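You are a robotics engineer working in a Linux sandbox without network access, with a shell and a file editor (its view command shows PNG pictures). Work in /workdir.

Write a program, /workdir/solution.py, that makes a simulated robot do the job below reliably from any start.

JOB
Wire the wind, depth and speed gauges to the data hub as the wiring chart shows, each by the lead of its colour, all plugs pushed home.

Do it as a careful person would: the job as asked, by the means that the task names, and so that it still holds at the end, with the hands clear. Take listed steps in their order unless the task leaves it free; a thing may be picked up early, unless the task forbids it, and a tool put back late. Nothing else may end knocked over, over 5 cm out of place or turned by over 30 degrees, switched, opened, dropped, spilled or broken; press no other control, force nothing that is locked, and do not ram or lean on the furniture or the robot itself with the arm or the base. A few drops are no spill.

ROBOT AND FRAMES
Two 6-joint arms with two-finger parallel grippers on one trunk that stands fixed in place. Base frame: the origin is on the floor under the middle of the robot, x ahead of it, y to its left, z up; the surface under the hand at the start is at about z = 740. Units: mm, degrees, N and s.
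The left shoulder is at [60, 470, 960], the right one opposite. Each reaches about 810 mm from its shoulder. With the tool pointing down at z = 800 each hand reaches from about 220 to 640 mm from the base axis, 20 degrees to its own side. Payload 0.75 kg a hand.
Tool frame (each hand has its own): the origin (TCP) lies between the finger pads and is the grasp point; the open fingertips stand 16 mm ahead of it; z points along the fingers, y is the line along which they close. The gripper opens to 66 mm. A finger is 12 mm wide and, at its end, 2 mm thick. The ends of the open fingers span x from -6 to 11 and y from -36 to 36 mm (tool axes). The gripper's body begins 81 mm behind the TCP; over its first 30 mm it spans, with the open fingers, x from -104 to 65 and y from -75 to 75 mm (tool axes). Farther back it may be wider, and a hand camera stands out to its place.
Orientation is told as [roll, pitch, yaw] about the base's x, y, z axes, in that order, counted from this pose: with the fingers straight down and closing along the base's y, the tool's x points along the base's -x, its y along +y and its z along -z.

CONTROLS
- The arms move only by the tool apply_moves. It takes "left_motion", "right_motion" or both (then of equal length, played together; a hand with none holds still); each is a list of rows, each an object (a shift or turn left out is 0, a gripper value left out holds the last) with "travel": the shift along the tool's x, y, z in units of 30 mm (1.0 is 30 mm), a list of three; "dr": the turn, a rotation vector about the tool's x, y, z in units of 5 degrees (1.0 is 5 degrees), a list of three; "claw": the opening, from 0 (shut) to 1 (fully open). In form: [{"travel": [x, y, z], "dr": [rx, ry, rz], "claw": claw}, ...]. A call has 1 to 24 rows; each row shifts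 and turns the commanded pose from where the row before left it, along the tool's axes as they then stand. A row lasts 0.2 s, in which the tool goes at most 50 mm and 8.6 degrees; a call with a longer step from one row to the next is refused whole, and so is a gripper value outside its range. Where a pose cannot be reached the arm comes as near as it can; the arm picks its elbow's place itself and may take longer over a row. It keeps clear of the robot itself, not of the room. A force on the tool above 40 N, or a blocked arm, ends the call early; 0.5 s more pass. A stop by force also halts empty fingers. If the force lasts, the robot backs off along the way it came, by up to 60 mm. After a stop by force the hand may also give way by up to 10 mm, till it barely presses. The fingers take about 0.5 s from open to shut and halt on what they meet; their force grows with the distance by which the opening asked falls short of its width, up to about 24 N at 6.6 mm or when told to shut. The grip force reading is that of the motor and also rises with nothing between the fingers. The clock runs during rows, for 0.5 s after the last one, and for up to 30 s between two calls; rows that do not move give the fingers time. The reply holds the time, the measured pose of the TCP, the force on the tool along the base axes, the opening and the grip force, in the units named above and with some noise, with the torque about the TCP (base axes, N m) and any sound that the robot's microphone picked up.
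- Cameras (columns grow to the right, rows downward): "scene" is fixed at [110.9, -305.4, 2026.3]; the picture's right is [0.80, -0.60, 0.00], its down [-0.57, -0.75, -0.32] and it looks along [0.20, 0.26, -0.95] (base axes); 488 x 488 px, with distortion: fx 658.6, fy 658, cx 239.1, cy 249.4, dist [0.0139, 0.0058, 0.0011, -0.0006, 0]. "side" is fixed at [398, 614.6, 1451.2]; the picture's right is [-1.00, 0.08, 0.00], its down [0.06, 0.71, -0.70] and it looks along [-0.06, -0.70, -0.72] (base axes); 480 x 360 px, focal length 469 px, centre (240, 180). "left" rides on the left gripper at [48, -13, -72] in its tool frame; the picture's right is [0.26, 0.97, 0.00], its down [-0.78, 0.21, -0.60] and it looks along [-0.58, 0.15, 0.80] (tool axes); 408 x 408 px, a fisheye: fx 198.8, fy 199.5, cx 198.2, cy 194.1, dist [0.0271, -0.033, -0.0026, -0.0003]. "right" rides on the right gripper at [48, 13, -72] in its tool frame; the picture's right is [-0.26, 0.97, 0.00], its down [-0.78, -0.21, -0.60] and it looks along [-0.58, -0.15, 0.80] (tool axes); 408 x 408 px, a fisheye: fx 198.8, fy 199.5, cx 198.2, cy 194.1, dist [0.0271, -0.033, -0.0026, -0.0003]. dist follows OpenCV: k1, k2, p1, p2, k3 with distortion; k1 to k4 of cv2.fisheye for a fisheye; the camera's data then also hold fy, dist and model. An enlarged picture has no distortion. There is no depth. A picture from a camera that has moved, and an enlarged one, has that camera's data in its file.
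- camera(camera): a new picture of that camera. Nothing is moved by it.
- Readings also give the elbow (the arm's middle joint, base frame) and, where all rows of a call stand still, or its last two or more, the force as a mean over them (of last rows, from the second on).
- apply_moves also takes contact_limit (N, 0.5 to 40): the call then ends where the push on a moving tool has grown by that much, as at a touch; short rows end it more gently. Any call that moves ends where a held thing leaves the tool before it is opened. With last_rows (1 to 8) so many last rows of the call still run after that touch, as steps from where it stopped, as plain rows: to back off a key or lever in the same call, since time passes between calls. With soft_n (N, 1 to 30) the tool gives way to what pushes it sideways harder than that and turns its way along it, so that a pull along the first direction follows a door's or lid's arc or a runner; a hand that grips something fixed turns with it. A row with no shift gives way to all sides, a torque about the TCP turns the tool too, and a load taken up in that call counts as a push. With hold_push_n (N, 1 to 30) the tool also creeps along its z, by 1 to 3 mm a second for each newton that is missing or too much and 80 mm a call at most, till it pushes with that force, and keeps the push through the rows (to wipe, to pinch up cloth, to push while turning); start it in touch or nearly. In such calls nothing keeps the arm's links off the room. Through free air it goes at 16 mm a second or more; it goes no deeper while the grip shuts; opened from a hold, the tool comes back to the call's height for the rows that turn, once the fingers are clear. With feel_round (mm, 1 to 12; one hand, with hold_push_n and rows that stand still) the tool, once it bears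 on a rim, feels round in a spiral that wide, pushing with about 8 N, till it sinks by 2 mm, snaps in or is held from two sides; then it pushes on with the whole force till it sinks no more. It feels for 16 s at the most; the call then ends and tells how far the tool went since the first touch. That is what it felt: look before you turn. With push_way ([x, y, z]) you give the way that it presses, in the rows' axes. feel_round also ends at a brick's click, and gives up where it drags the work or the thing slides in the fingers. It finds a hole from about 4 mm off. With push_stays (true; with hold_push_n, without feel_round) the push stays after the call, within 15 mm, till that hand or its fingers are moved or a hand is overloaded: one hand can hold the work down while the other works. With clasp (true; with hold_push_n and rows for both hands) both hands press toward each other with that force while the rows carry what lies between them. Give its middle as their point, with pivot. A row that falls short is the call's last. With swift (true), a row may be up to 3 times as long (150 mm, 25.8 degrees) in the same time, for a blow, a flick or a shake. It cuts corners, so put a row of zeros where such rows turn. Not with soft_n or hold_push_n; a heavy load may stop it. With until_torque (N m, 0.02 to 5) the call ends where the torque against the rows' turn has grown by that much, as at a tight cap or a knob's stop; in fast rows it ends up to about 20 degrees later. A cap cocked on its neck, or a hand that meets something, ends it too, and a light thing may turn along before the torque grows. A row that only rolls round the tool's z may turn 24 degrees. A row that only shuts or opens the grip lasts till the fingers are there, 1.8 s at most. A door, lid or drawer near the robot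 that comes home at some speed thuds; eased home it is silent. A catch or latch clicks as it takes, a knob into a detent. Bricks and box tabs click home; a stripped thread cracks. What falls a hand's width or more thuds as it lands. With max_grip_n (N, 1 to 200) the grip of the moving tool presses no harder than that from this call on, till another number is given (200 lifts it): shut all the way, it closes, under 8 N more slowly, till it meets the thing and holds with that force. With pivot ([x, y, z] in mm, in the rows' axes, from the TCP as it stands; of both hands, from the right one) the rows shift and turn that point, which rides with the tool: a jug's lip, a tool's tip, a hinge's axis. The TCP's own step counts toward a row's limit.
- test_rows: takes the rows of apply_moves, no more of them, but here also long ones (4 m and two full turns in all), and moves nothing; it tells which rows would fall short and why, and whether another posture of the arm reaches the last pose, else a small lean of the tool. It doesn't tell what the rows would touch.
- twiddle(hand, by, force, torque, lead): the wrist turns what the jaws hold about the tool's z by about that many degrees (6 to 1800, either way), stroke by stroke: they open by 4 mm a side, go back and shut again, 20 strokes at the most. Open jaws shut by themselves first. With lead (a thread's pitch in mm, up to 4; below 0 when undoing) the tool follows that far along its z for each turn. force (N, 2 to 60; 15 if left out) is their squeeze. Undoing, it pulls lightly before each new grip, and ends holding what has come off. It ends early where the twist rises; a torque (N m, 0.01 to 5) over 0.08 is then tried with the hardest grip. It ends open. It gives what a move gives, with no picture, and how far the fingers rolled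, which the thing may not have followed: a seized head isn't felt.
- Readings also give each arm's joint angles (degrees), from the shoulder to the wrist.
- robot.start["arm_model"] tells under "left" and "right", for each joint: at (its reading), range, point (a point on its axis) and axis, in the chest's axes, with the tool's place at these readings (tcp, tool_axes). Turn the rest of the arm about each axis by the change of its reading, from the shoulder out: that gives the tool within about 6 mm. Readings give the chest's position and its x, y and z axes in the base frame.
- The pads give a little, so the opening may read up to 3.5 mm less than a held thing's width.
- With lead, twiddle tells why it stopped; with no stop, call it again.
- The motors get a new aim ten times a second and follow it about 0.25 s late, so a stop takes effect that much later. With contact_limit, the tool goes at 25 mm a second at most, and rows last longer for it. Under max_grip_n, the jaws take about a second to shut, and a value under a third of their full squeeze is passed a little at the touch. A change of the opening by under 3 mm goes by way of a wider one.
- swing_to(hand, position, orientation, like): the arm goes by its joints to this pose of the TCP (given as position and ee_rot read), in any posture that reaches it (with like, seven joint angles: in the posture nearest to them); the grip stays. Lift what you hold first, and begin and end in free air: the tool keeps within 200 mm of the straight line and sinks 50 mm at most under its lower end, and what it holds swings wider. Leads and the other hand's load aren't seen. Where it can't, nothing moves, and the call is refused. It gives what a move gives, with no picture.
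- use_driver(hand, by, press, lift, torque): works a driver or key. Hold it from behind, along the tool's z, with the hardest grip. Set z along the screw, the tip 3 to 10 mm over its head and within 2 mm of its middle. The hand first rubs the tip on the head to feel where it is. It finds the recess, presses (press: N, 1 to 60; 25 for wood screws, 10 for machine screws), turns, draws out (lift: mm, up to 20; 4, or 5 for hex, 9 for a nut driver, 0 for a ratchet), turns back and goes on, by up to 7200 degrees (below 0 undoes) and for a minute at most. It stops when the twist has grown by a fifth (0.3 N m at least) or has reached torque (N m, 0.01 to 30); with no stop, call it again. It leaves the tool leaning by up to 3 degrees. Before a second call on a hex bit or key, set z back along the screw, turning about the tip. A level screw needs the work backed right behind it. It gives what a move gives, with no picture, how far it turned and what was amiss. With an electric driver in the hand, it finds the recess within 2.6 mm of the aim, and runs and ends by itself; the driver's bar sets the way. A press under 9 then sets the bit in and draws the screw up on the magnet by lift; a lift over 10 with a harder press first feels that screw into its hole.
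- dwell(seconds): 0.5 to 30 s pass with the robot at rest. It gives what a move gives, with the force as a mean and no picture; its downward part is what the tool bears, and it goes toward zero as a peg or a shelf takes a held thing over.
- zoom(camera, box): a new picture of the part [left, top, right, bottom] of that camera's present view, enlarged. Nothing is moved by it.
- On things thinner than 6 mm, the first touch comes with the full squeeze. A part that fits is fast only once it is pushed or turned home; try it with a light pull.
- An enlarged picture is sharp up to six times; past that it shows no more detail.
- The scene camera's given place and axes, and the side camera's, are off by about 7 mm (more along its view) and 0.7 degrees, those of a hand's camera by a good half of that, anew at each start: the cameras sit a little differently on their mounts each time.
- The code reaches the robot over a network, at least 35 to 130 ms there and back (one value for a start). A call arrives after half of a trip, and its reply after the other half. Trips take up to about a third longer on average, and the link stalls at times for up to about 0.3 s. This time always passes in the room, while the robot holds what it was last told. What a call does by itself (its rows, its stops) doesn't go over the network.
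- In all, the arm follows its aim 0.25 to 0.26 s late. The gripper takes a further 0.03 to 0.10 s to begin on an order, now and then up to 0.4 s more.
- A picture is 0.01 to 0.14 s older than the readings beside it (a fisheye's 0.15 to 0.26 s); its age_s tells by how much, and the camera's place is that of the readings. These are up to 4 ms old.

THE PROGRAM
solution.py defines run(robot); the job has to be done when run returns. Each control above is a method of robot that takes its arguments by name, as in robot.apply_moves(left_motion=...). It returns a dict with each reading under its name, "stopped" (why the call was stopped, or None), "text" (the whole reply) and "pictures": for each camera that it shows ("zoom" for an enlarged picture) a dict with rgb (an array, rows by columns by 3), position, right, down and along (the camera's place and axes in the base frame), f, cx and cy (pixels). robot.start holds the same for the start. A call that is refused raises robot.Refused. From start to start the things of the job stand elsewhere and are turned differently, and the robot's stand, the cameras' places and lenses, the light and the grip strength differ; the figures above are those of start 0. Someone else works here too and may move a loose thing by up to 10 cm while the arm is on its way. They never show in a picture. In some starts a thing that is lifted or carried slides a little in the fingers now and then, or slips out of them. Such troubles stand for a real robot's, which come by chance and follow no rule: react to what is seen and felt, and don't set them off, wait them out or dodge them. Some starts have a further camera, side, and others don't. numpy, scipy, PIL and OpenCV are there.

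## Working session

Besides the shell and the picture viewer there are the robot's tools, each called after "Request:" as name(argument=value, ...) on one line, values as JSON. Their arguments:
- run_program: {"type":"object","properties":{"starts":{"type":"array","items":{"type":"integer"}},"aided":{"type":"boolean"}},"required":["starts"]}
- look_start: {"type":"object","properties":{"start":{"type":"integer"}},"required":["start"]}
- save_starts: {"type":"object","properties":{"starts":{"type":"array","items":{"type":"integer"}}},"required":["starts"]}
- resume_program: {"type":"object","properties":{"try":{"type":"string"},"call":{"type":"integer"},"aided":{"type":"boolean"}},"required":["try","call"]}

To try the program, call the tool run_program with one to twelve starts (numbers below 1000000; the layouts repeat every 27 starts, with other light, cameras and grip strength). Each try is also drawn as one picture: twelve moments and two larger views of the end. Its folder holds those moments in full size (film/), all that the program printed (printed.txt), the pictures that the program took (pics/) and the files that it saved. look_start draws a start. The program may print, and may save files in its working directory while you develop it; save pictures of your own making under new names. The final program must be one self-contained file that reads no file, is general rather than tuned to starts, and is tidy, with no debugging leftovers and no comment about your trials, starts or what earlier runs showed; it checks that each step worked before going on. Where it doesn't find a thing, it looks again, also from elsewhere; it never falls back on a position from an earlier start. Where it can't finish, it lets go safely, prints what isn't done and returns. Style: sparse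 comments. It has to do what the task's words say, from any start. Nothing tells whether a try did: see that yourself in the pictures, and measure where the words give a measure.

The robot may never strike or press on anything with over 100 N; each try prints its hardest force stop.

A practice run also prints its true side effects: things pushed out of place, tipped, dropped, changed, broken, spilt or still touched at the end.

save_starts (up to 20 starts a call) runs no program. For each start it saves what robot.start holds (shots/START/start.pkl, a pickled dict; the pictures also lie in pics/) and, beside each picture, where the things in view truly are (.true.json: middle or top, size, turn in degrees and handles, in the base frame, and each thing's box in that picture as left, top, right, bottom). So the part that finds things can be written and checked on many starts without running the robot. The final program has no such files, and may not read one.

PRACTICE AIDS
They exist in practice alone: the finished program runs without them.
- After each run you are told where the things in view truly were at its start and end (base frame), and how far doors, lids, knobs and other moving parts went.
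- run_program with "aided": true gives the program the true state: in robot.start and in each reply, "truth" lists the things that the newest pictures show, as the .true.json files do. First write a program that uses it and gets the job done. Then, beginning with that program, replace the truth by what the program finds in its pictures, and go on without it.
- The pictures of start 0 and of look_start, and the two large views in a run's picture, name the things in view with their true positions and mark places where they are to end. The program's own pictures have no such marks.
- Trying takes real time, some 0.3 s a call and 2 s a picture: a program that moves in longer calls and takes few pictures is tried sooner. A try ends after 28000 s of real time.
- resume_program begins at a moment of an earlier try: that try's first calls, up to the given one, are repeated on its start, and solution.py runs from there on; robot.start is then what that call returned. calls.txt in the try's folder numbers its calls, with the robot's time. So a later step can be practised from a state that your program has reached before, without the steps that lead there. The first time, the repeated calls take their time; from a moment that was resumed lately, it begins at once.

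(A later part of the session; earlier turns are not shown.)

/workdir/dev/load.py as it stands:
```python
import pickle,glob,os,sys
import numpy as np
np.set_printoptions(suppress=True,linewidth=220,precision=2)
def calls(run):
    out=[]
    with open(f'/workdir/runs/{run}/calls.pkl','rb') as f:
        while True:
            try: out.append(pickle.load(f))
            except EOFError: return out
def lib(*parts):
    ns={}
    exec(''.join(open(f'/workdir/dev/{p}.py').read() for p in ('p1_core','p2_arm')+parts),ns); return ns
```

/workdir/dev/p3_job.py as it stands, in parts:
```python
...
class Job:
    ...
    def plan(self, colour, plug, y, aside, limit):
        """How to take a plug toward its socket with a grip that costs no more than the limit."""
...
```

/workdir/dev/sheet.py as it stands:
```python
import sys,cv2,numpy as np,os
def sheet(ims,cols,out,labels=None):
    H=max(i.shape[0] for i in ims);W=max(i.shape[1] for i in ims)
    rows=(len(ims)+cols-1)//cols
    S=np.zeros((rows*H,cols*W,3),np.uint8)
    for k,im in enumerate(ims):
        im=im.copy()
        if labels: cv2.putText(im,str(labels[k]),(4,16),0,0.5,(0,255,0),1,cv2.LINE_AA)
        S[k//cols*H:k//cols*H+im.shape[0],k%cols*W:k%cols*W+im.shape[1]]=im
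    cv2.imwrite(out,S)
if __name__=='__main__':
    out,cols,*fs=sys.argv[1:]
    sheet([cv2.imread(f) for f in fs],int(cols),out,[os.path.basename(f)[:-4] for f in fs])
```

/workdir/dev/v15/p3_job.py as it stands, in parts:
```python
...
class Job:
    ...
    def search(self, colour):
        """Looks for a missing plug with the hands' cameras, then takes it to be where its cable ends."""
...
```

View /workdir/runs/029_start3/film.png

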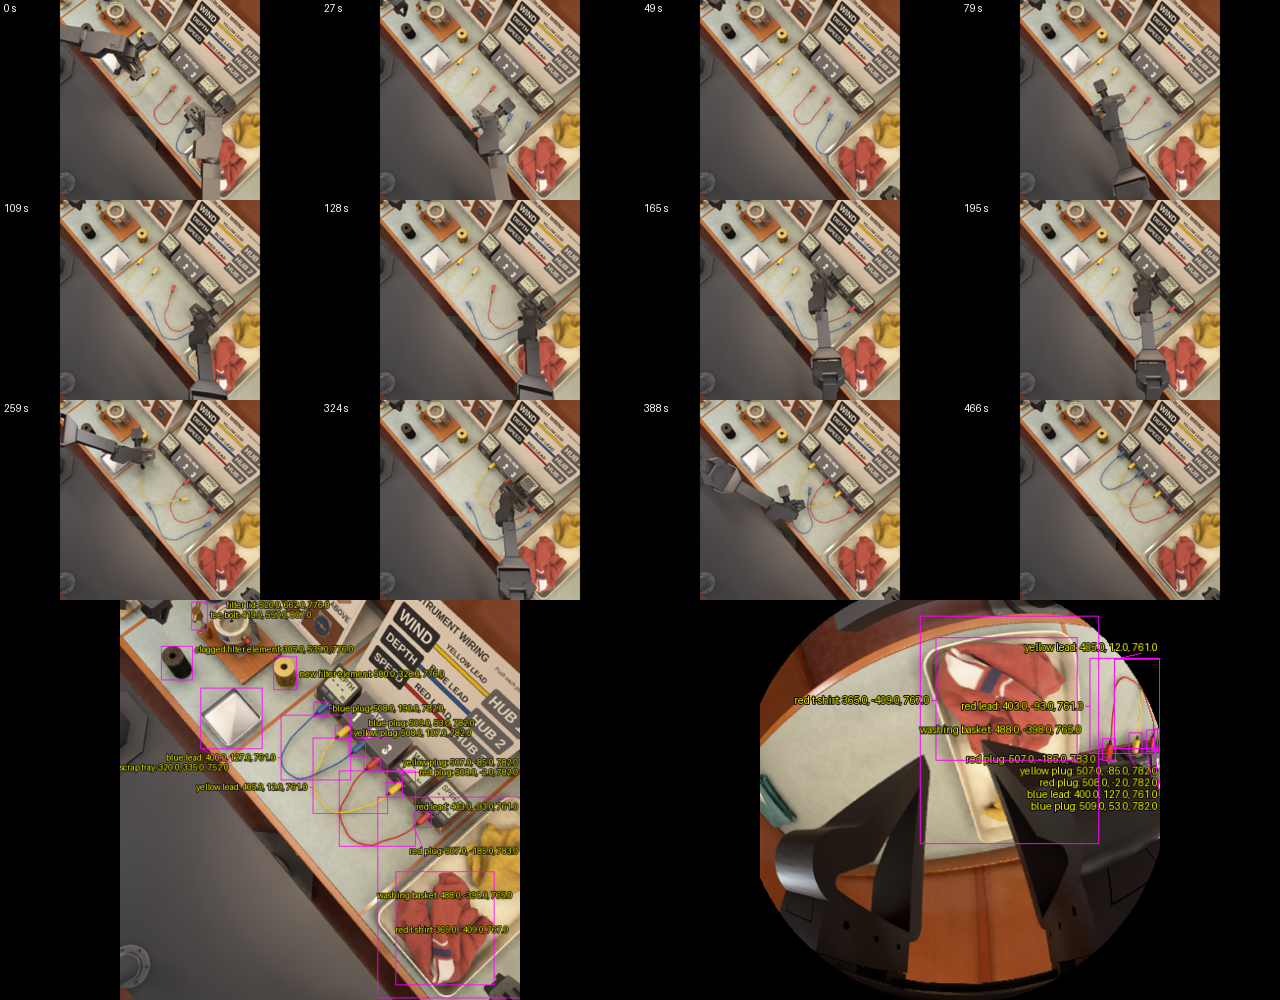

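```bash
cd /workdir; awk '/\[233 /,/\[260 /' runs/029_start23/log.txt | cut -c1-200; ls runs/029_start23/dbg | grep -E "^2[345]"; ls runs/029_start117/dbg/top*; python3 dev/sheet.py tmp/a.png 2 runs/029_start23/dbg/top056.png runs/029_start23/dbg/top233.png runs/029_start117/dbg/top096.png runs/029_start117/dbg/top118.png runs/029_start117/dbg/top233.png runs/029_start117/dbg/top315.png
```

```text
[233  378] take_stock b:(-70,-13 h30)(-266,-1 h83) gaps {-137.5: 0.0, -237.5: 0.3, 55.0: -0.0, -55.0: -0.2} z1767 True
[233  378] plan blue (-266,-1 h83) -> 137.5: left pitch 25 roll 0
[238  388] locate [-1.5  8.6 -2. ] 2
[242  392] pick TROUBLE the fingers closed to 0.0 mm
[245  396] recover 
[248  401] take_stock b:(-70,-13 h30)(-266,-1 h83) gaps {-137.5: -0.0, -237.5: 0.3, 55.0: 0.0, -55.0: -0.2} z1767 True
[248  401] plan blue (-266,-1 h83) -> 137.5: left pitch 25 roll 0
[253  411] locate [-1.1  8.4 -2. ] 2
[258  418] pick width 14.9
[262  424] sight ring 0.97 tip [-36.6   0.2  -2. ] apex [-19.   -0.6  -4.6] pitch 26.0 shift [ 9.5  0.8 -2.4] tilt [-1.1  0.8  4.1]
[265  427] sight ring 0.83 tip [-12.5   0.5  -2.2] apex [-19.2  -0.4  -4.3] pitch 25.9 shift [ 9.4  1.2 -2.4] tilt [-1.1  0.9  4.1]
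[266  429]       tip [-3.2 -0.   0.3]   [-7.0, 4.7, 1.7]
[267  431]       tip [ 2.7  0.5 -0.4] push  [-6.7, 3.5, 3.3]
[267  431] enter True [0. 0.] [ 2.7  0.5 -0.4]
[268  434]       tip [ 7.1  0.5 -0.4] push 4 [-15.3, 7.7, 5.6]
[269  436]       tip [ 9.9  0.3 -0.2] push 9 [-13.1, 5.2, 2.6]
[270  437]    SOUND heard: snap
[270  437]       tip [10.9  0.3 -0.2] push 13 [-16.5, 6.9, -0.2]
[271  438] push_home True [11.1  0.2 -0.3]
[274  442] plug_in 
[277  446] take_stock b:(-67,-6 h0) gaps {137.5: -0.2, -137.5: -0.0, -237.5: 0.3, 55.0: 0.0, -55.0: -0.2} z1767 True
[277  446] plan blue (-67,-6 h0) -> 0.0: left pitch 25 roll 0
[282  456] locate [ 0.1  0.2 -1.2] -0
[287  462] pick width 14.9
[290  464] sight ring 1.00 tip [-33.3  -0.7   2.2] apex [-20.   -0.7  -5.8] pitch 24.6 shift [ 9.8  0.7 -2. ] tilt [-1.1  1.3  3.7]
[293  467] sight ring 0.70 tip [-11.4   0.8  -0.5] apex [-19.7  -0.3  -6.1] pitch 24.7 shift [10.   0.9 -2. ] tilt [-1.2  1.4  3.5]
[294  469]       tip [-3.   0.6  0.1]   [-7.8, 9.3, 1.2]
[295  471]       tip [ 2.7  0.2 -0.4] push  [-10.0, 11.5, 3.7]
[295  471] enter True [0. 0.] [ 2.7  0.2 -0.4]
[296  474]       tip [ 6.6  0.1 -0.1] push 4 [-16.8, 14.4, 4.9]
[297  476]    SOUND heard: snap
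[297  476]       tip [11.2  0.4 -0.4] push 9 [-7.1, 0.8, 2.4]
[298  477] push_home True [11.3  0.4 -0.5]
[301  480] plug_in 
[304  485] take_stock  gaps {137.5: -0.2, -137.5: 0.0, -237.5: 0.3, 55.0: 0.0, 0.0: -0.0, -55.0: -0.2} z1767 True
[304  485] END
238_087_plug0.jpg
253_094_plug0.jpg
runs/029_start117/dbg/top058.png
runs/029_start117/dbg/top096.png
runs/029_start117/dbg/top118.png
runs/029_start117/dbg/top165.png
runs/029_start117/dbg/top187.png
runs/029_start117/dbg/top233.png
runs/029_start117/dbg/top255.png
runs/029_start117/dbg/top293.png
runs/029_start117/dbg/top315.png
runs/029_start117/dbg/top374.png
runs/029_start117/dbg/top422.png
runs/029_start117/dbg/top459.png
runs/029_start117/dbg/top505.png
runs/029_start117/dbg/top553.png
```

View /workdir/tmp/a.png

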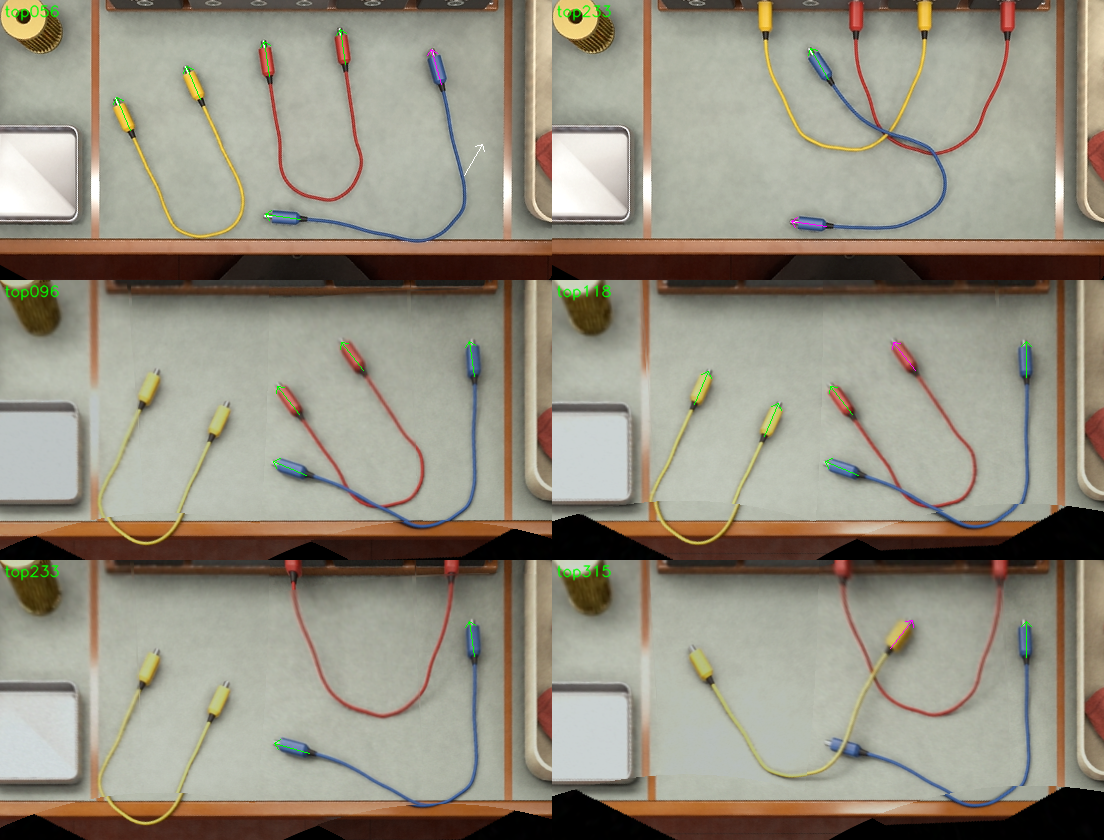

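```bash
cd /workdir; sed -n 40,583p dev/p1_core.py
```

```text
# Plug frame: origin in the middle of the body's front face, x along the pin.
PIN_LENGTH = 10.0
PLUG_MIDDLE = np.array([-17.0, 0.0, 0.0])
PLUG_HALF = 8.0
BODY_PROFILE = ((0.0, 7.9, 4.0), (-30.4, 8.0, 4.0), (-34.8, 4.95, 3.2))
SLEEVE_PROFILE = ((-34.8, 4.2, 2.0), (-45.0, 2.95, 2.0))
SLEEVE_END = np.array([-45.0, 0.0, 0.0])
PLUG_FACETS = 20
CABLE_LENGTH = 360.0
CABLE_HALF = 2.0
CABLE_STEP = 5.0


class Trouble(Exception):
    """A step didn't work and has to be tried anew."""


# ---------------------------------------------------------------- geometry

def turn(vector):
    return Rotation.from_rotvec(vector, degrees=True).as_matrix()


def turn_vector(matrix):
    return Rotation.from_matrix(matrix).as_rotvec(degrees=True)


def pose(position=(0, 0, 0), rotation=np.eye(3)):
    result = np.eye(4)
    result[:3, :3], result[:3, 3] = rotation, position
    return result


def level_pose(position, heading):
    return pose(position, turn([0, 0, heading]))


def heading_of(frame):
    return np.degrees(np.arctan2(frame[1, 0], frame[0, 0]))


def wrap(angle):
    return (angle + 180) % 360 - 180


def inv(frame):
    return np.linalg.inv(frame)


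def apply(frame, points):
    return np.asarray(points, float) @ frame[:3, :3].T + frame[:3, 3]


def raised(frame, height):
    return pose(height * UP) @ frame


def unit(vectors):
    return vectors / (np.linalg.norm(vectors, axis=-1, keepdims=True) + 1e-12)


class View:
    """A picture with its camera."""

    def __init__(self, data, correction=np.eye(4)):
        self.rgb = np.asarray(data["rgb"])
        axes = Rotation.from_matrix(np.array([data["right"], data["down"], data["along"]], float).T)
        self.frame = correction @ pose(data["position"], axes.as_matrix())
        self.focal = np.array([data["f"], data.get("fy", data["f"])], float)
        self.centre = np.array([data["cx"], data["cy"]], float) - 0.5
        self.dist = np.array(data.get("dist", np.zeros(5)), float)
        self.fisheye = data.get("model") == "fisheye"

    @property
    def eye(self):
        return self.frame[:3, 3]

    def project(self, points):
        x, y, z = np.moveaxis((np.asarray(points, float) - self.eye) @ self.frame[:3, :3], -1, 0)
        k = self.dist
        if self.fisheye:
            radius = np.hypot(x, y) + 1e-9
            angle = np.minimum(np.arctan2(radius, z), 1.5)
            scale = angle * np.polyval([k[3], k[2], k[1], k[0], 1], angle ** 2) / radius
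            u, v = x * scale, y * scale
        else:
            x, y = x / np.maximum(z, 1e-3), y / np.maximum(z, 1e-3)
            r2 = np.minimum(x * x + y * y, 4.0)
            scale = np.polyval([k[4], k[1], k[0], 1], r2)
            u = x * scale + 2 * k[2] * x * y + k[3] * (r2 + 2 * x * x)
            v = y * scale + 2 * k[3] * x * y + k[2] * (r2 + 2 * y * y)
        return np.stack([u, v], -1) * self.focal + self.centre

    def ray(self, pixels):
        """The directions of pixels of a fisheye's or an enlarged picture."""
        flat = (pixels - self.centre) / self.focal
        if self.fisheye:
            flat = cv2.fisheye.undistortPoints(flat.reshape(-1, 1, 2), np.eye(3), self.dist).reshape(flat.shape)
        return unit(np.insert(flat, 2, 1, axis=-1) @ self.frame[:3, :3].T)

    def inside(self, pixels, margin=1.0):
        size = np.array(self.rgb.shape[1::-1])
        return np.all((pixels >= margin) & (pixels <= size - 1 - margin), axis=-1)

    def box(self, points):
        """The square part of this picture that holds the points."""
        pixels = self.project(points)
        size = np.array(self.rgb.shape[1::-1])
        low, high = np.clip(pixels.min(0), 0, size), np.clip(pixels.max(0), 0, size)
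        side = np.clip((high - low).max(), size.min() / 6, size.min())
        corner = np.clip((low + high - side) / 2, 0, size - side)
        return [int(v) for v in np.concatenate([corner, corner + side])]

    def sample(self, points):
        """The colours seen at a grid of points, and which of the points are in the picture."""
        pixels = self.project(points)
        grid = np.clip(pixels, -9, 9999).astype(np.float32)
        return cv2.remap(self.rgb, grid, None, cv2.INTER_LINEAR), self.inside(pixels)


def plane_grid(origin, first, second, shape):
    rows, columns = np.indices(shape)
    return origin + rows[..., None] * np.asarray(first) + columns[..., None] * np.asarray(second)


def cube(middle, half):
    return np.asarray(middle) + (np.indices((2, 2, 2)).reshape(3, -1).T * 2 - 1) * half


# ---------------------------------------------------------------- fitting shapes to edges

def find_edges(signal, pixels, normals, reach, least_step):
    """The steepest rise of the signal along each normal, within reach (pixels)."""
    steps = np.linspace(-1, 1, 33)
    lines = pixels[:, None] + normals[:, None] * (reach[:, None] * steps)[..., None]
    values = map_coordinates(signal, [lines[..., 1], lines[..., 0]], order=1, mode="nearest")
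    slope = gaussian_filter1d(values, 1.6, axis=1, order=1)
    best = (slope * (1 - 0.3 * steps ** 2))[:, 1:-1].argmax(1) + 1
    row = np.arange(len(pixels))
    before, peak, after = (slope[row, best + k] for k in (-1, 0, 1))
    shift = np.clip(0.5 * (before - after) / (before - 2 * peak + after - 1e-9), -1, 1)
    rise = values[row, np.minimum(best + 8, 32)] - values[row, np.maximum(best - 8, 0)]
    good = (rise > least_step) & (best > 1) & (best < 31)
    return pixels + normals * ((best + shift - 16) / 16 * reach)[:, None], good


def fit_shape(frame, pivot, spread, pictures, outline, reaches, least_step):
    """Moves a shape until its outline lies on the pictures' edges.

    pivot is the frame in which the correction is reckoned, and spread its expected size (shifts,
    then turns). pictures holds pairs of a view and its signal. outline(view, frame) gives points
    of the shape and, in the picture, the normals toward their bright side. Returns the new frame
    and, for each picture, the points and whether they lie on an edge.
    """
    spread = np.asarray(spread, float)
    local = inv(pivot) @ frame

    def moved(x):
        return pivot @ pose(x[:3] * spread[:3], turn(x[3:] * spread[3:])) @ local

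    def misses(x):
        now = moved(x)
        return np.concatenate([((view.project(apply(now, points)) - found) * normals).sum(1) / noise
                               for view, points, normals, found, _, noise in edges])

    x = np.zeros(6)
    for reach in reaches:
        edges = []
        for view, signal in pictures:
            points, normals = outline(view, moved(x))
            places = apply(moved(x), points)
            pixels = view.project(places)
            scale = view.focal[0] / np.linalg.norm(places - view.eye, axis=1)
            found, good = find_edges(signal, pixels, normals, np.maximum(reach * scale, 2.5), least_step)
            good &= view.inside(pixels, 3)
            edges.append((view, points, normals, found, good, np.maximum(0.3 * reach * scale, 0.6)))
        usable = np.concatenate([edge[4] for edge in edges])
        for _ in range(4):
            miss = misses(x)
            slopes = np.stack([(misses(x + 1e-3 * e) - miss) / 1e-3 for e in np.eye(6)], 1)
            weighted = slopes.T * (0.5 * usable / (1 + miss ** 2) ** 2)
            x = x - np.linalg.solve(weighted @ slopes + np.eye(6), weighted @ miss + x)
    hits = usable & (np.abs(misses(x)) < 1.3)
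    parts = np.split(hits, np.cumsum([len(edge[1]) for edge in edges])[:-1])
    return moved(x), [(edge[1], part) for edge, part in zip(edges, parts)]


# ---------------------------------------------------------------- the panel

def panel_marks():
    """Points on the edges of the socket rings and the displays, with the way to the bright side."""
    angles = np.linspace(0, 2 * np.pi, 32, endpoint=False)
    radial = np.stack([0 * angles, np.cos(angles), np.sin(angles)], 1)
    along = np.linspace(-0.8, 0.8, 12)[:, None]
    points, ways = [], []
    for y in SOCKETS:
        points += [y * LEFT + RING_OUTER * radial, y * LEFT + RING_INNER * radial]
        ways += [-radial, radial]
    wide, high = DISPLAY_HALF[0] * LEFT, DISPLAY_HALF[1] * DISPLAY_UP
    for y in GAUGE_SOCKETS:
        for out, side in ((wide, high), (-wide, high), (high, wide), (-high, wide)):
            points.append(DISPLAY_MIDDLE + y * LEFT + out + along * side)
            ways.append(np.tile(-unit(out), (len(along), 1)))
    points, ways = np.vstack(points), np.vstack(ways)
    faces = np.where(points[:, :1] > 1, np.cross(DISPLAY_UP, LEFT), [1.0, 0.0, 0.0])
    return points, ways, np.cross(faces, ways)


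def panel_outline(view, frame):
    points, ways, tangents = panel_marks()
    pixels = view.project(apply(frame, points))
    normals = unit(view.project(apply(frame, points + 0.1 * tangents)) - pixels)[:, ::-1] * [1, -1]
    across = view.project(apply(frame, points + 0.1 * ways)) - pixels
    return points, normals * np.sign((normals * across).sum(1))[:, None]


def display_outline(view, frame):
    points, normals = panel_outline(view, frame)
    return points[points[:, 0] > 1], normals[points[:, 0] > 1]


def paleness(rgb):
    return cv2.GaussianBlur(rgb.min(2).astype(np.float32), (0, 0), 0.6)


def ring_shares(marks):
    """For each socket, the largest share of its ring's edge that one picture confirmed."""
    return {y: max(hits[np.linalg.norm(points - [0, y, 0], axis=1) < 11].mean() for points, hits in marks)
            for y in SOCKETS}


def display_template(sight, plane, cell):
    """How a display shows on a plane through its middle: bright, in a dark frame."""
    spots = plane_grid([-30 * cell, -30 * cell, 0], [cell, 0, 0], [0, cell, 0], (61, 61)) @ plane[:3, :3].T
    normal = np.cross(DISPLAY_UP, LEFT)
    spots -= np.multiply.outer(spots @ normal / (sight @ normal), sight)
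    beyond = np.maximum(np.abs(spots @ LEFT) - DISPLAY_HALF[0], np.abs(spots @ DISPLAY_UP) - DISPLAY_HALF[1])
    inside, around = beyond < -1, (beyond > 1) & (beyond < 5.5)
    return inside / inside.sum() - around / around.sum()


def spot_panel(view, near, half, lean=0.0):
    """The rough pose of the panel, sought in a rectangle that leans so far: three displays in a row."""
    cell, best = 2.0, (20, None)
    plane = pose(DISPLAY_MIDDLE, turn(-lean * LEFT))
    templates = [display_template(middle - apply(inv(near), view.eye), plane, cell) for middle in DISPLAYS]
    spots = plane_grid([-half[0] - 60, -half[1] - 300, 0], [cell, 0, 0], [0, cell, 0], np.add(half, (60, 300)))
    for heading in np.arange(-16, 17, 2.0):
        frame = near @ plane @ level_pose([0, 0, 0], heading)
        colours, seen = view.sample(apply(frame, spots))
        each = [np.roll(cv2.filter2D(colours[..., 1], cv2.CV_32F, template) * seen, -round(y / cell), 1)
                for y, template in zip(GAUGE_SOCKETS, templates)]
        loose = [cv2.dilate(likeness, np.ones((3, 7))) for likeness in each]
        score = np.mean([*loose, np.min(loose, 0), np.mean(each, 0)], 0)[30:-30, 150:-150]
        if score.max() > best[0]:
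            shift = spots[30:-30, 150:-150][np.unravel_index(score.argmax(), score.shape)]
            best = (score.max(), frame @ pose(shift) @ inv(plane))
    return best[1]


def fit_displays(views, rough, pivot, spread):
    """The panel's pose from the displays' edges, and the share of them that bears it out."""
    pictures = [(view, paleness(view.rgb)) for view in views]
    panel, marks = fit_shape(rough, pivot, spread, pictures, display_outline, (8, 6, 4, 3), 25)
    return panel, np.any([hits for _, hits in marks], 0).mean()


def spot_rings(view, panel):
    """Where rings show on the panel's front plane, as (y, z) in the panel's frame."""
    cell = 0.7
    grid = plane_grid([0, -320, -55], [0, 0, cell], [0, cell, 0], (158, 770))
    colours, seen = view.sample(apply(panel, grid))
    picture = np.log(paleness(colours) + 25)
    radius = np.hypot(*(np.indices((39, 39)) - 19)) * cell
    score = np.full(picture.shape, -1.0, np.float32)
    for scale in (0.82, 0.9, 1.0, 1.1, 1.2):
        ring = (radius > RING_INNER * scale) & (radius < RING_OUTER * scale)
        template = cv2.GaussianBlur(ring.astype(np.float32), (0, 0), 1.2)
        match = cv2.matchTemplate(picture, template, cv2.TM_CCOEFF_NORMED)
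        score[19:-19, 19:-19] = np.maximum(score[19:-19, 19:-19], match)
    peaks = (score == cv2.dilate(score, np.ones((21, 21)))) & (score > 0.5) & seen
    return grid[peaks][:, 1:]


def match_rings(view, panel):
    """The panel's rough pose in a hand's picture, from the spacing of the rings in it."""
    spots, sockets = spot_rings(view, panel), np.array(SOCKETS)
    eye = apply(inv(panel), view.eye)
    seen = unit(np.insert(spots, 0, 0, axis=1) - eye)
    spread = np.array([15, 15, 10, 4, 4, 4.0])
    pivot = pose(view.eye, panel[:3, :3])

    def sight_lines(x):
        places = np.outer(sockets, LEFT) - eye
        return unit(places @ turn(x[3:] * spread[3:]).T + x[:3] * spread[:3])

    best = (np.inf, None)
    for spot in range(len(spots)):
        for socket in np.flatnonzero(np.abs(sockets - spots[spot, 0]) < 60):
            x, pairs = np.zeros(6), np.array([[socket], [spot]])
            for gate in (0.07, 0.04, 0.02, 0.012):
                for _ in range(2):
                    lines = sight_lines(x)[pairs[0]]
                    miss = (lines - seen[pairs[1]]).ravel() / 0.004
                    slopes = np.stack([(sight_lines(x + 1e-3 * e)[pairs[0]] - lines).ravel() / 4e-6
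                                       for e in np.eye(6)], 1)
                    x = x - np.linalg.solve(slopes.T @ slopes + np.eye(6), slopes.T @ miss + x)
                gaps = np.linalg.norm(sight_lines(x)[:, None] - seen, axis=2)
                near = np.flatnonzero(gaps.min(1) < gate)
                pairs = np.array([near, gaps.argmin(1)[near]])
            cost = x @ x - 10 * len(near)
            if len(near) >= 3 and cost < best[0]:
                best = (cost, pivot @ pose(x[:3] * spread[:3], turn(x[3:] * spread[3:])) @ inv(pivot) @ panel)
    return best[1]


# ---------------------------------------------------------------- plugs

def solid(profile):
    angles = np.arange(PLUG_FACETS) * 2 * np.pi / PLUG_FACETS
    circle = np.stack([np.cos(angles), np.sin(angles)], 1).round(9)
    return np.vstack([np.insert(half * np.sign(circle) * np.abs(circle) ** (2 / squareness), 0, x, axis=1)
                      for x, half, squareness in profile])


BODY, SLEEVE = solid(BODY_PROFILE), solid(SLEEVE_PROFILE)


def tint(rgb, colour):
    """How strongly each pixel shows a lead's colour."""
    red, green, blue = np.moveaxis(rgb.astype(np.float32), -1, 0)
    return {"red": red - (green + blue) / 2, "yellow": (red + green) / 2 - blue, "blue": blue - red}[colour]


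def colour_masks(balanced):
    """The pixels of each lead's colour, in a picture whose pale ground is 1 in all channels."""
    hue, saturation, value = np.moveaxis(cv2.cvtColor(np.float32(balanced), cv2.COLOR_RGB2HSV), -1, 0)
    lit = value > 0.22
    return {"red": lit & (saturation > 0.42) & (np.abs(wrap(hue - 355)) < 17),
            "yellow": lit & (saturation > 0.33) & (np.abs(hue - 46) < 15),
            "blue": lit & (saturation > 0.30) & (np.abs(hue - 222) < 22)}


def plug_outline(view, frame):
    """The body's outline, and the black sleeve's where the body lies behind it."""
    hulls = []
    for corners in (BODY, SLEEVE):
        pixels = view.project(apply(frame, corners)).astype(np.float32)
        order = cv2.convexHull(pixels, returnPoints=False)[:, 0]
        hulls.append((corners[order], pixels[order]))
    millimetre = view.focal[0] / np.linalg.norm(frame[:3, 3] - view.eye)
    from_behind = apply(inv(frame), view.eye)[0] < SLEEVE[0, 0]
    points, normals = [], []
    for (corners, pixels), (_, other), sign in zip(hulls, hulls[::-1], (1, -1)):
        for a, b, start, end in zip(corners, np.roll(corners, -1, 0), pixels, np.roll(pixels, -1, 0)):
            normal = unit(end - start)[::-1] * [1, -1]
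            normal *= sign * np.sign((pixels.mean(0) - start) @ normal)
            count = round(np.linalg.norm(end - start) / millimetre / 0.6)
            for t in (np.arange(count) + 0.5) / max(count, 1):
                depth = cv2.pointPolygonTest(other, tuple(map(float, start + t * (end - start))), True)
                shown = sign > 0 or (from_behind and max(a[0], b[0]) > SLEEVE[0, 0] - 1)
                if shown and -sign * depth > 0.8 * millimetre:
                    points.append(a + t * (b - a))
                    normals.append(normal)
    return np.array(points), np.array(normals)


def fit_plug(view, colour, frame, spread, reaches):
    """A plug's pose in an enlarged picture, and the share of its outline that bears it out."""
    signal = cv2.GaussianBlur(tint(view.rgb, colour), (0, 0), 0.8)
    pivot = frame @ pose([-20, 0, 0])
    frame, marks = fit_shape(frame, pivot, spread, [(view, signal)], plug_outline, reaches, 10)
    return frame, marks[0][1].mean()


def white_of(colours):
    """The colour of the pale ground among the colours."""
    paler = colours.min(1) >= np.percentile(colours.min(1), 55)
    return np.median(colours[paler], 0) + 1


class TopView:
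    """A level rectangle of the counter as the views show it, seen from straight above."""
    CELL = 1.25
    COUNTER_CAST = np.array([1.0, 0.98, 1.06])

    def __init__(self, views, frame, half):
        self.frame = frame
        shape = tuple(int(2 * h / self.CELL) for h in half)
        self.grid = apply(frame, plane_grid([-half[0], -half[1], 0], [self.CELL, 0, 0], [0, self.CELL, 0], shape))
        self.eyes = np.array([view.eye for view in views])
        pictures, seen = map(np.array, zip(*(view.sample(self.grid) for view in views)))
        if not seen.any(axis=(1, 2)).all():
            raise Trouble("the counter isn't in the picture")
        self.source = np.argmax([unit(self.grid - view.eye) @ view.frame[:3, 2] for view in views] + seen, 0)
        self.whites = [white_of(picture[part]) * self.COUNTER_CAST for picture, part in zip(pictures, seen)]
        self.rgb = np.choose(self.source[..., None], [picture / white for picture, white in zip(pictures, self.whites)])
        self.masks = colour_masks(self.rgb)
        self.dark = np.float32(np.clip(2.2 - 4.0 * self.rgb.max(2), 0, 1) * seen.any(0))

    def cells(self, points):
        return np.round((points - self.grid[0, 0]) @ self.frame[:3, :2] / self.CELL).astype(np.int32)

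    def at(self, picture, points):
        """A picture's values at points of the rectangle."""
        return picture[tuple(np.moveaxis(np.clip(self.cells(points), 0, np.array(picture.shape[:2]) - 1), -1, 0))]

    def beneath(self, point):
        """Where a point above the rectangle shows in it."""
        eye = self.eyes[self.at(self.source, point)]
        return eye + (point - eye) * (self.frame[2, 3] - eye[2]) / (point[2] - eye[2])

    def others(self, colour):
        return np.any([mask for name, mask in self.masks.items() if name != colour], 0)

    def front_edge(self):
        """Where the counter ends toward the robot, along the rectangle's x."""
        rows = np.median(self.rgb[:, self.rgb.shape[1] // 5:-self.rgb.shape[1] // 5], 1) * self.COUNTER_CAST
        foreign = (rows.max(1) > 1.25 * rows.min(1)) | (rows.mean(1) < 0.5)
        last = np.flatnonzero(np.append(True, foreign[:len(foreign) // 2]))[-1]
        return (last - len(rows) / 2) * self.CELL

    def follow(self, colour, plug):
        """Poses along a plug's cable, as far as it shows, each heading back toward the plug."""
        own = cv2.GaussianBlur(np.float32(self.masks[colour]), (0, 0), 1.0)
        shown = own + 0.3 * self.others(colour)
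        ahead = np.outer([-3, -6, -9, -12, -16], [1, 0, 0])
        bends = np.arange(-48, 49, 6)
        here = level_pose(self.beneath(apply(plug, SLEEVE_END)), heading_of(plug))
        path = []
        while len(path) * CABLE_STEP < CABLE_LENGTH:
            options = [here @ level_pose([0, 0, 0], bend) for bend in bends]
            scores = [self.at(shown, apply(option, ahead)).mean() for option in options] - 0.002 * np.abs(bends)
            if scores.max() < 0.08:
                break
            here = options[scores.argmax()] @ pose([-CABLE_STEP, 0, 0])
            path.append(here)
        while path and self.at(own, path[-1][:3, 3]) < 0.2:
            path.pop()
        return path

    def stamp(self, corners, heading, eye):
        """The outline of a part of a plug, as an eye sees it in its share of the rectangle."""
        share = self.grid[::8, ::8][self.source[::8, ::8] == eye]
        sight = (share.mean(0) - self.eyes[eye]) @ self.frame[:3, :3]
        points = (corners - PLUG_MIDDLE) @ turn([0, 0, heading]).T
        flat = (points[:, :2] - points[:, 2:] * sight[:2] / sight[2])[:, ::-1] / self.CELL + 32
        picture = np.zeros((65, 65), np.uint8)
        cv2.fillConvexPoly(picture, cv2.convexHull((flat * 16).astype(np.int32)), 1, shift=4)
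        return np.float32(picture)

    def likeness(self, mask, heading, eye):
        """How much each place looks like a plug with this heading: body, black sleeve and cable."""
        sleeve, body, cable = (self.stamp(corners, heading, eye) for corners in
                               (SLEEVE * [1, 0.7, 0.7], BODY, cube([-51, 0, -1], [3, 1, 1])))
        rim = cv2.dilate(body, np.ones((9, 9))) - cv2.dilate(body, np.ones((3, 3)))
        body = np.float32(body > sleeve)
        shape = cv2.filter2D(mask, -1, body / body.sum() - rim / rim.sum(), borderType=cv2.BORDER_REPLICATE)
        tail = cv2.filter2D(self.dark * (1 - mask), -1, sleeve / sleeve.sum())
        lead = cv2.filter2D(cv2.dilate(mask, np.ones((5, 5))), -1, cable / cable.sum())
        return shape * (0.6 + 0.25 * tail + 0.15 * lead) * (self.source == eye)

    def plugs(self, colour):
        """Plugs of a colour as (score, pose), the best first."""
        mask = np.float32(self.masks[colour])
        headings = np.arange(0, 360, 7.5)
        scores = [sum(self.likeness(mask, heading, eye) for eye in np.unique(self.source[::8, ::8]))
                  for heading in headings]
        best, way = np.max(scores, 0), np.argmax(scores, 0)
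        found = []
        while best.max() > 0.35 and len(found) < 8:
            at = np.unravel_index(best.argmax(), best.shape)
            plug = level_pose(self.grid[at], heading_of(self.frame) + headings[way[at]]) @ pose(-PLUG_MIDDLE)
            found.append((float(best[at]), plug))
            offset = np.abs(apply(inv(plug), self.grid) - PLUG_MIDDLE)
            best[(offset[..., 0] < 30) & (offset[..., 1] < 13)] = 0
        return found


# ---------------------------------------------------------------- the chart

def patch(view, frame, half, cell=0.5):
    """The brightness of a rectangle in a frame's x-y plane."""
    shape = (round(2 * half[1] / cell), round(2 * half[0] / cell))
    colours, _ = view.sample(apply(frame, plane_grid([-half[0], half[1], 0], [0, -cell, 0], [cell, 0, 0], shape)))
    return np.float32(colours[..., 1])


def sheet(middle, right, up):
    """The frame of a flat label."""
    normal = unit(np.cross(right, up))
    return pose(middle, np.stack([right, np.cross(normal, right), normal], 1))


def chart_lines(view, panel):
    """For each colour, the frames of the left and the right end of its line on the chart."""
    grid = apply(panel, plane_grid(CHART_FOOT + 330 * CHART_UP + 300 * LEFT, -CHART_UP, -LEFT, (290, 700)))
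    colours, _ = view.sample(grid)
    lines = {}
    for colour, mask in colour_masks((colours / white_of(colours[60:230, 280:420].reshape(-1, 3))) ** 1.5).items():
        bar = cv2.blur(np.float32(mask), (101, 7))
        bar -= np.maximum(np.roll(bar, 17, 0), np.roll(bar, -17, 0))
        parts = cv2.connectedComponents(cv2.dilate(np.uint8(mask), np.ones((3, 7))))[1]
        line = grid[mask & (parts == parts.flat[(bar * mask).argmax()])]
        if bar.max() < 0.5 or not 120 < np.ptp(line[:, 1]) < 190:
            raise Trouble(f"the {colour} line on the chart isn't to be seen")
        middle = line.mean(0)
        right = np.linalg.svd(line - middle, full_matrices=False)[2][0]
        right *= -np.sign(right[1])
        ends = np.percentile((line - middle) @ right, [0.5, 99.5])
        lines[colour] = [sheet(middle + end * right, right, panel[:3, :3] @ CHART_UP) for end in ends]
    return lines


def word_match(word, label, widths, heights):
    """How well a word, enlarged by one of these factors each way, shows in a label."""
    return max(cv2.matchTemplate(label, cv2.resize(word, None, fx=width, fy=height), cv2.TM_CCOEFF_NORMED).max()
               for width in widths for height in heights)


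def read_wiring(view, panel):
    """Which colour each socket takes, by likening the chart's labels to the writing over the sockets."""
    matches = {}
    for colour, (start, end) in chart_lines(view, panel).items():
        name = patch(view, start @ pose([-54, 0, 0]), (58, 24))
        number = patch(view, end @ pose([91, 0, 0]), (19, 24))
        for y in SOCKETS:
            top = panel @ sheet(DISPLAY_MIDDLE + y * LEFT, -LEFT, DISPLAY_UP)
            if y in GAUGE_SOCKETS:
                title = -patch(view, top @ pose([0, 17, 0]), (32, 8.5))
                matches[y, colour] = word_match(title, name, np.arange(1.35, 1.65, 0.04), (1.4, 1.55, 1.7))
            else:
                digit = patch(view, top @ pose([0, -23, 0]), (10, 17))
                matches[y, colour] = word_match(digit, number, (1.0, 1.15, 1.3), (0.85, 0.95, 1.05))
    wiring = {}
    for sockets in (GAUGE_SOCKETS, HUB_SOCKETS):
        readings = sorted((np.mean([matches[pair] for pair in zip(sockets, order)]), order)
                          for order in permutations(COLOURS))
        (second, _), (best, order) = readings[-2:]
        if best < 0.5 or best - second < 0.04:
            raise Trouble("the chart's labels aren't clear")
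        wiring.update(zip(sockets, order))
    return wiring
```

```bash
cd /workdir; cat > tmp/t.py <<'E'
import sys,re,glob,os
rows=[]
for run in sorted(glob.glob('runs/02[7-9]_*')):
    st=None
    for l in open(run+'/log.txt'):
        t=l[11:].strip()
        if t.startswith('plan'): plan=t; st=None
        if t.startswith('locate ['): st=[float(x) for x in re.search(r'\[(.*?)\]',t)[1].split()]
        if t.startswith('pick TROUBLE the fing'): rows.append((st[2] if st else 0,99,run[5:],plan[:70]))
        if t.startswith('sight ring') and st:
            a=[float(x) for x in re.search(r'apex \[(.*?)\]',t)[1].split()]
            rows.append((st[2],a[2],run[5:],plan[:70])); st=None
import numpy as np
R=np.array([r[:2] for r in rows])
for lo,hi in ((-9,-1.95),(-1.95,-1),(-1,0),(0,1),(1,2),(2,9)):
    m=(R[:,0]>lo)&(R[:,0]<=hi); print(lo,hi,m.sum(),np.sort(R[m,1]))
for r in sorted(rows,key=lambda r:-r[1])[:16]: print(r)
E
python3 tmp/t.py; python3 dev/sheet.py tmp/a.png 2 runs/029_start23/dbg/238_087_plug0.jpg runs/029_start23/dbg/253_094_plug0.jpg
```

```text
-9 -1.95 26 [-9.1 -8.  -7.9 -7.4 -7.4 -7.2 -6.8 -6.8 -6.7 -6.6 -6.6 -6.5 -6.4 -6.2
 -6.  -5.8 -5.8 -5.6 -5.3 -5.  -4.8 -4.8 -4.6 -3.5 -3.4 99. ]
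-1.95 -1 37 [-8.6 -8.1 -7.9 -7.8 -7.8 -7.8 -7.8 -7.8 -7.7 -7.6 -7.6 -7.5 -7.4 -7.3
 -7.3 -7.3 -7.2 -7.1 -7.1 -7.  -6.9 -6.8 -6.8 -6.6 -6.6 -6.5 -6.4 -6.3
 -6.2 -6.2 -6.2 -6.  -5.9 -5.8 -4.8 -1.9 -1. ]
-1 0 36 [-8.4 -7.9 -7.9 -7.7 -7.7 -7.7 -7.6 -7.6 -7.4 -7.4 -7.3 -7.3 -7.3 -7.3
 -7.2 -7.1 -7.  -7.  -7.  -6.9 -6.9 -6.8 -6.8 -6.7 -6.7 -6.7 -6.6 -6.5
 -6.4 -6.4 -6.  -6.  -5.9 -5.4 -4.  -3. ]
0 1 22 [-8.  -7.4 -7.4 -7.3 -7.3 -7.2 -7.1 -7.1 -7.1 -7.  -6.9 -6.8 -6.8 -6.7
 -6.7 -6.6 -6.  -5.8 -4.8 -4.3 -3.  -2.7]
1 2 9 [-7.7 -7.7 -7.6 -7.5 -7.4 -6.9 -6.8 -6.8 -6.5]
2 9 17 [-9.7 -8.4 -8.  -7.8 -7.7 -7.4 -7.3 -7.  -6.9 -6.8 -6.4 -6.2 -5.6 -4.6
 -0.1  0.2 99. ]
(7.8, 99, '027_start161', 'plan yellow (-181,-176 h-113) -> -137.5: left pitch 25 cost 6 open 23 ')
(-2.0, 99, '029_start23', 'plan blue (-266,-1 h83) -> 137.5: left pitch 25 roll 0')
(2.2, 0.2, '027_start12', 'plan red (-65,0 h46) -> -55.0: right pitch 25 roll 5')
(7.8, -0.1, '027_start161', 'plan yellow (-182,-176 h-113) -> -137.5: left pitch 25 cost 2 open 27 ')
(-1.0, -1.0, '027_start3', 'plan red (-80,-34 h30) -> -55.0: left pitch 25 roll -5')
(-1.9, -1.9, '029_start3', 'plan red (-81,-34 h37) -> -55.0: right pitch 25 roll 10')
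(0.3, -2.7, '027_start4', 'plan red (-85,39 h8) -> -55.0: left pitch 25 roll 0')
(-0.4, -3.0, '027_start13', 'plan red (-96,15 h44) -> -55.0: left pitch 25 roll 0')
(0.8, -3.0, '027_start7', 'plan yellow (-179,-49 h-53) -> -137.5: right pitch 16 roll 0')
(-2.0, -3.4, '028_start18', 'plan red (-134,-11 h53) -> -55.0: right pitch 25 roll 5')
(-2.0, -3.5, '027_start13', 'plan yellow (-116,144 h74) -> 55.0: left pitch 25 roll 0')
(-0.9, -4.0, '027_start7', 'plan yellow (-112,108 h52) -> 55.0: left pitch 25 roll 0')
(0.2, -4.3, '028_start15', 'plan red (-73,-31 h30) -> -55.0: right pitch 25 roll 0')
(4.4, -4.6, '027_start3', 'plan yellow (-94,-124 h-53) -> -137.5: right pitch 25 roll 0')
(-2.0, -4.6, '029_start23', 'plan blue (-266,-1 h83) -> 137.5: left pitch 25 roll 0')
(-1.7, -4.8, '028_start22', 'plan red (-106,-115 h15) -> -237.5: right pitch 25 roll 0')
```

View /workdir/tmp/a.png

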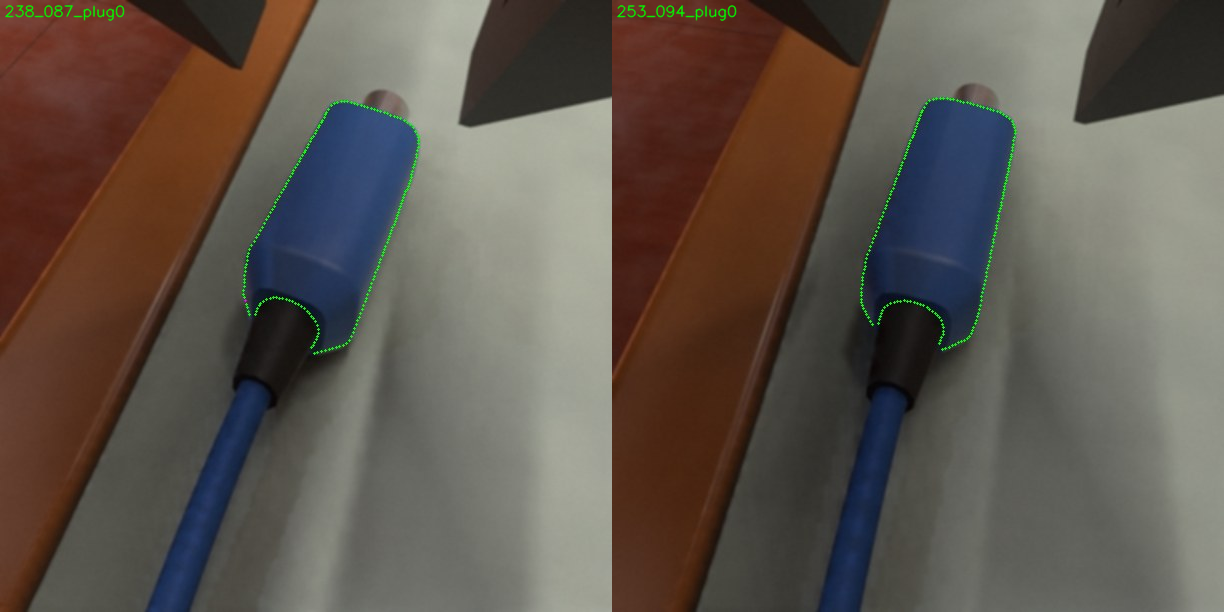

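```bash
cd /workdir; cat > tmp/t.py <<'E'
import sys; sys.path.insert(0,'dev')
from load import *
cs=calls('029_start23')
for k in list(range(234,245))+list(range(250,259)):
    n,kw,r=cs[k]
    if n=='apply_moves' and 'left_motion' in kw:
        rows=kw['left_motion']
        print(k+1,len(rows),r['time'],r['left_position'],r['left_ee_rot'],r['left_joint angles'],r['left_gripper_width'],r['left_ft_force'], np.sum([x.get('travel',[0,0,0]) for x in rows],0)*30, [x.get('claw') for x in rows if 'claw' in x])
        print('    ',[l for l in r['text'].split('\n') if not l.startswith(('left','right','time','chest'))])
E
python3 tmp/t.py
```

```text
235 1 386.7 [260.0, 44.9, 807.6] [-0.3, -27.5, 79.0] [70.6, 51.0, 0.0, 62.2, -13.8, 90.8, 152.2] 27.7 [-3.0, 10.1, 2.2] [0 0 0] []
     []
237 4 388.3 [259.0, 44.8, 791.9] [-0.7, -25.7, 86.8] [69.5, 52.2, 0.0, 62.5, -10.7, 88.8, 158.5] 27.7 [0.0, -3.7, 2.2] [ 3.41  0.98 18.2 ] []
     []
239 3 389.6 [258.5, 49.3, 776.2] [-0.6, -26.2, 81.7] [70.1, 52.5, 0.0, 65.3, -12.6, 85.4, 155.2] 27.7 [1.5, -2.7, 2.8] [ 3.87  2.42 16.16] []
     []
240 5 390.6 [258.4, 49.8, 773.1] [-0.6, -26.2, 81.5] [70.1, 52.8, 0.0, 65.4, -12.7, 85.1, 155.2] 27.7 [0.3, -1.7, 2.9] [ 9.76 -1.54 14.01] []
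     []
241 1 391.3 [256.7, 54.1, 773.7] [0.1, -27.3, 81.1] [70.1, 52.8, 0.0, 65.7, -12.7, 86.0, 154.9] 27.7 [3.6, -11.6, -5.1] [ -7.2    0.28 -13.73] []
     []
242 1 392.3 [256.1, 55.9, 774.6] [0.5, -27.8, 81.0] [70.1, 52.7, 0.0, 65.7, -12.6, 86.6, 154.8] 0.0 [1.5, -6.1, -2.7] [0 0 0] [0.0]
     []
243 1 393.1 [256.1, 55.8, 774.7] [0.4, -27.8, 81.0] [70.1, 52.7, 0.0, 65.7, -12.6, 86.6, 154.8] 0.0 [2.8, -6.1, -3.5] [0. 0. 0.] []
     []
244 1 394.0 [256.1, 55.7, 775.0] [0.5, -27.8, 81.0] [70.1, 52.7, 0.0, 65.7, -12.6, 86.6, 154.7] 28.1 [1.7, -6.5, -3.6] [0 0 0] [0.42424242424242425]
     []
245 6 395.8 [256.6, 55.5, 838.3] [0.1, -27.2, 81.2] [70.1, 46.1, 0.0, 65.2, -12.6, 92.8, 153.3] 28.1 [-0.6, -0.1, -3.7] [-29.57  -3.53 -60.2 ] []
     []
252 5 411.2 [259.7, 46.3, 790.9] [-0.4, -26.1, 79.2] [70.4, 51.3, 0.0, 64.6, -13.2, 86.9, 152.9] 28.1 [1.4, -2.4, 1.9] [ 7.42  9.09 19.89] []
     []
254 3 412.5 [259.3, 48.1, 776.2] [-0.6, -26.5, 80.9] [70.2, 52.9, 0.0, 64.6, -13.0, 85.8, 154.5] 28.1 [-0.9, 1.0, 2.3] [ 3.41 -0.27 15.33] []
     []
255 5 414.1 [259.4, 48.7, 759.2] [-0.7, -26.3, 81.2] [70.1, 54.5, 0.0, 64.9, -12.9, 83.8, 155.2] 28.1 [0.1, 0.8, 2.8] [ 7.49  0.63 16.99] []
     []
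256 1 414.9 [259.3, 48.8, 758.9] [-0.7, -26.3, 81.3] [70.1, 54.6, 0.0, 64.9, -12.9, 83.8, 155.2] 28.1 [-2.2, 3.5, 1.9] [-0.49 -0.46 -1.51] []
     []
257 1 415.8 [259.3, 48.9, 758.9] [-0.9, -26.2, 81.6] [70.1, 54.6, 0.0, 64.9, -12.9, 83.7, 155.6] 14.9 [0.1, -1.0, 3.0] [0 0 0] [0.0]
     []
258 6 417.6 [259.0, 49.3, 787.9] [-0.9, -26.1, 81.6] [70.1, 51.1, 0.0, 65.6, -12.8, 86.3, 154.9] 14.9 [3.6, -8.0, -5.1] [-15.76  -2.42 -39.07] []
     []
259 24 423.0 [458.3, 184.6, 794.8] [0.6, -25.1, -3.3] [42.0, 31.4, 0.0, 102.8, -32.8, 30.3, 65.1] 14.9 [1.6, -0.8, 2.4] [-190.66  -26.44  101.68] []
     []
```

```bash
cd /workdir; cat > tmp/t.py <<'E'
import sys; sys.path.insert(0,'dev')
from load import *
cs=calls('029_start23')
for k in (239,254):
    n,kw,r=cs[k]; print(r['text']); print(kw)
E
python3 tmp/t.py
```

```text
time: 390.6
left_position: [258.4, 49.8, 773.1]
left_ee_rot: [-0.6, -26.2, 81.5]
left_ft_force: [0.3, -1.7, 2.9]
left_torque: [0.19, 0.09, 0.04]
left_gripper_width: 27.7
left_finger_force: 0.0
left_joint angles: [70.1, 52.8, 0.0, 65.4, -12.7, 85.1, 155.2]
left_elbow: [153.1, 212.0, 1094.1]
left hand out of reach, approached as far as the arm can: row 2 (row 2: the arm would meet the robot's body; short by 4.0 mm and 0.0 degrees)
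right_position: [318.0, -466.0, 1025.5]
right_ee_rot: [0.4, -1.1, 4.0]
right_ft_force: [0.5, -0.1, -1.4]
right_torque: [-0.09, -0.06, 0.0]
right_gripper_width: 27.7
right_finger_force: 0.1
right_joint angles: [0.5, -19.4, 0.0, 116.5, 0.5, 81.8, -3.6]
right_elbow: [16.9, -470.1, 1262.9]
left joints allow a turn about the tool's z of: [170.0, -20.0]
chest position: [-0.1, 0.1, 959.9]
chest axes: [[1.0, 0.0, 0.0], [0.0, 1.0, 0.0], [0.0, 0.0, 1.0]]
{'left_motion': [{'travel': [0.05407907410505194, -0.002719955140109202, 0.11075656701060173], 'dr': [0.007833877102336597, 0.0017541343413292419, 0.01770773819638137]}, {'travel': [0.053056662409685866, -0.0018156503763606224, 0.11246418411505678], 'dr': [0.007008635130651387, 5.1241224358648026e-05, 0.01802917522964222]}, {'travel': [0.05197573002411483, -0.0008566920164942833, 0.11424963550485169], 'dr': [0.006101902462218354, -0.00179627361757102, 0.011569289621805976]}, {'travel': [0.11306175060563343, -0.04391271018145915, 0.017688730185833872], 'dr': [0.05677999650086378, 0.0952440307179295, 0.0002714291150816787]}, {'travel': [0.053242394731843966, -0.002029840175348833, 0.11199743025928607], 'dr': [0.007492375974777201, 0.0010373142390126154, 0.017392730894327253]}]}
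time: 414.1
left_position: [259.4, 48.7, 759.2]
left_ee_rot: [-0.7, -26.3, 81.2]
left_ft_force: [0.1, 0.8, 2.8]
left_torque: [0.19, -0.03, 0.04]
left_gripper_width: 28.1
left_finger_force: 0.0
left_joint angles: [70.1, 54.5, 0.0, 64.9, -12.9, 83.8, 155.2]
left_elbow: [155.1, 207.9, 1085.8]
right_position: [318.5, -466.0, 1027.1]
right_ee_rot: [0.5, -1.4, 4.0]
right_ft_force: [1.5, 0.1, -0.4]
right_torque: [-0.01, 0.0, -0.04]
right_gripper_width: 27.7
right_finger_force: 0.2
right_joint angles: [0.5, -19.5, 0.0, 116.4, 0.5, 81.8, -3.6]
right_elbow: [15.9, -470.1, 1262.8]
left joints allow a turn about the tool's z of: [170.0, -10.0]
chest position: [-0.1, 0.1, 959.9]
chest axes: [[1.0, 0.0, 0.0], [0.0, 1.0, 0.0], [0.0, 0.0, 1.0]]
{'left_motion': [{'travel': [0.052480691993281425, 0.007905769492174386, 0.1119896871841244], 'dr': [-0.002474541508511578, 0.012743552837392744, -0.004657138762432612]}, {'travel': [0.04513732058291187, -0.004552458266690943, 0.11501021939110387], 'dr': [-0.0008922628437392211, 0.01024346816679862, -0.011605113295241162]}, {'travel': [0.0537192144974938, 0.011081561436172175, 0.11208468842770951], 'dr': [-0.007842155606498147, 0.015329426551193542, -0.005178091945437143]}, {'travel': [0.04497850415485421, -0.004415818591382011, 0.11510822978649836], 'dr': [-0.0011574704485969177, 0.010396407681706545, -0.011547087688593999]}, {'travel': [0.05337783625504168, 0.010911036304714608, 0.1122014086290354], 'dr': [-0.007572858981407762, 0.015175102252012717, -0.005232788401819162]}]}
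```

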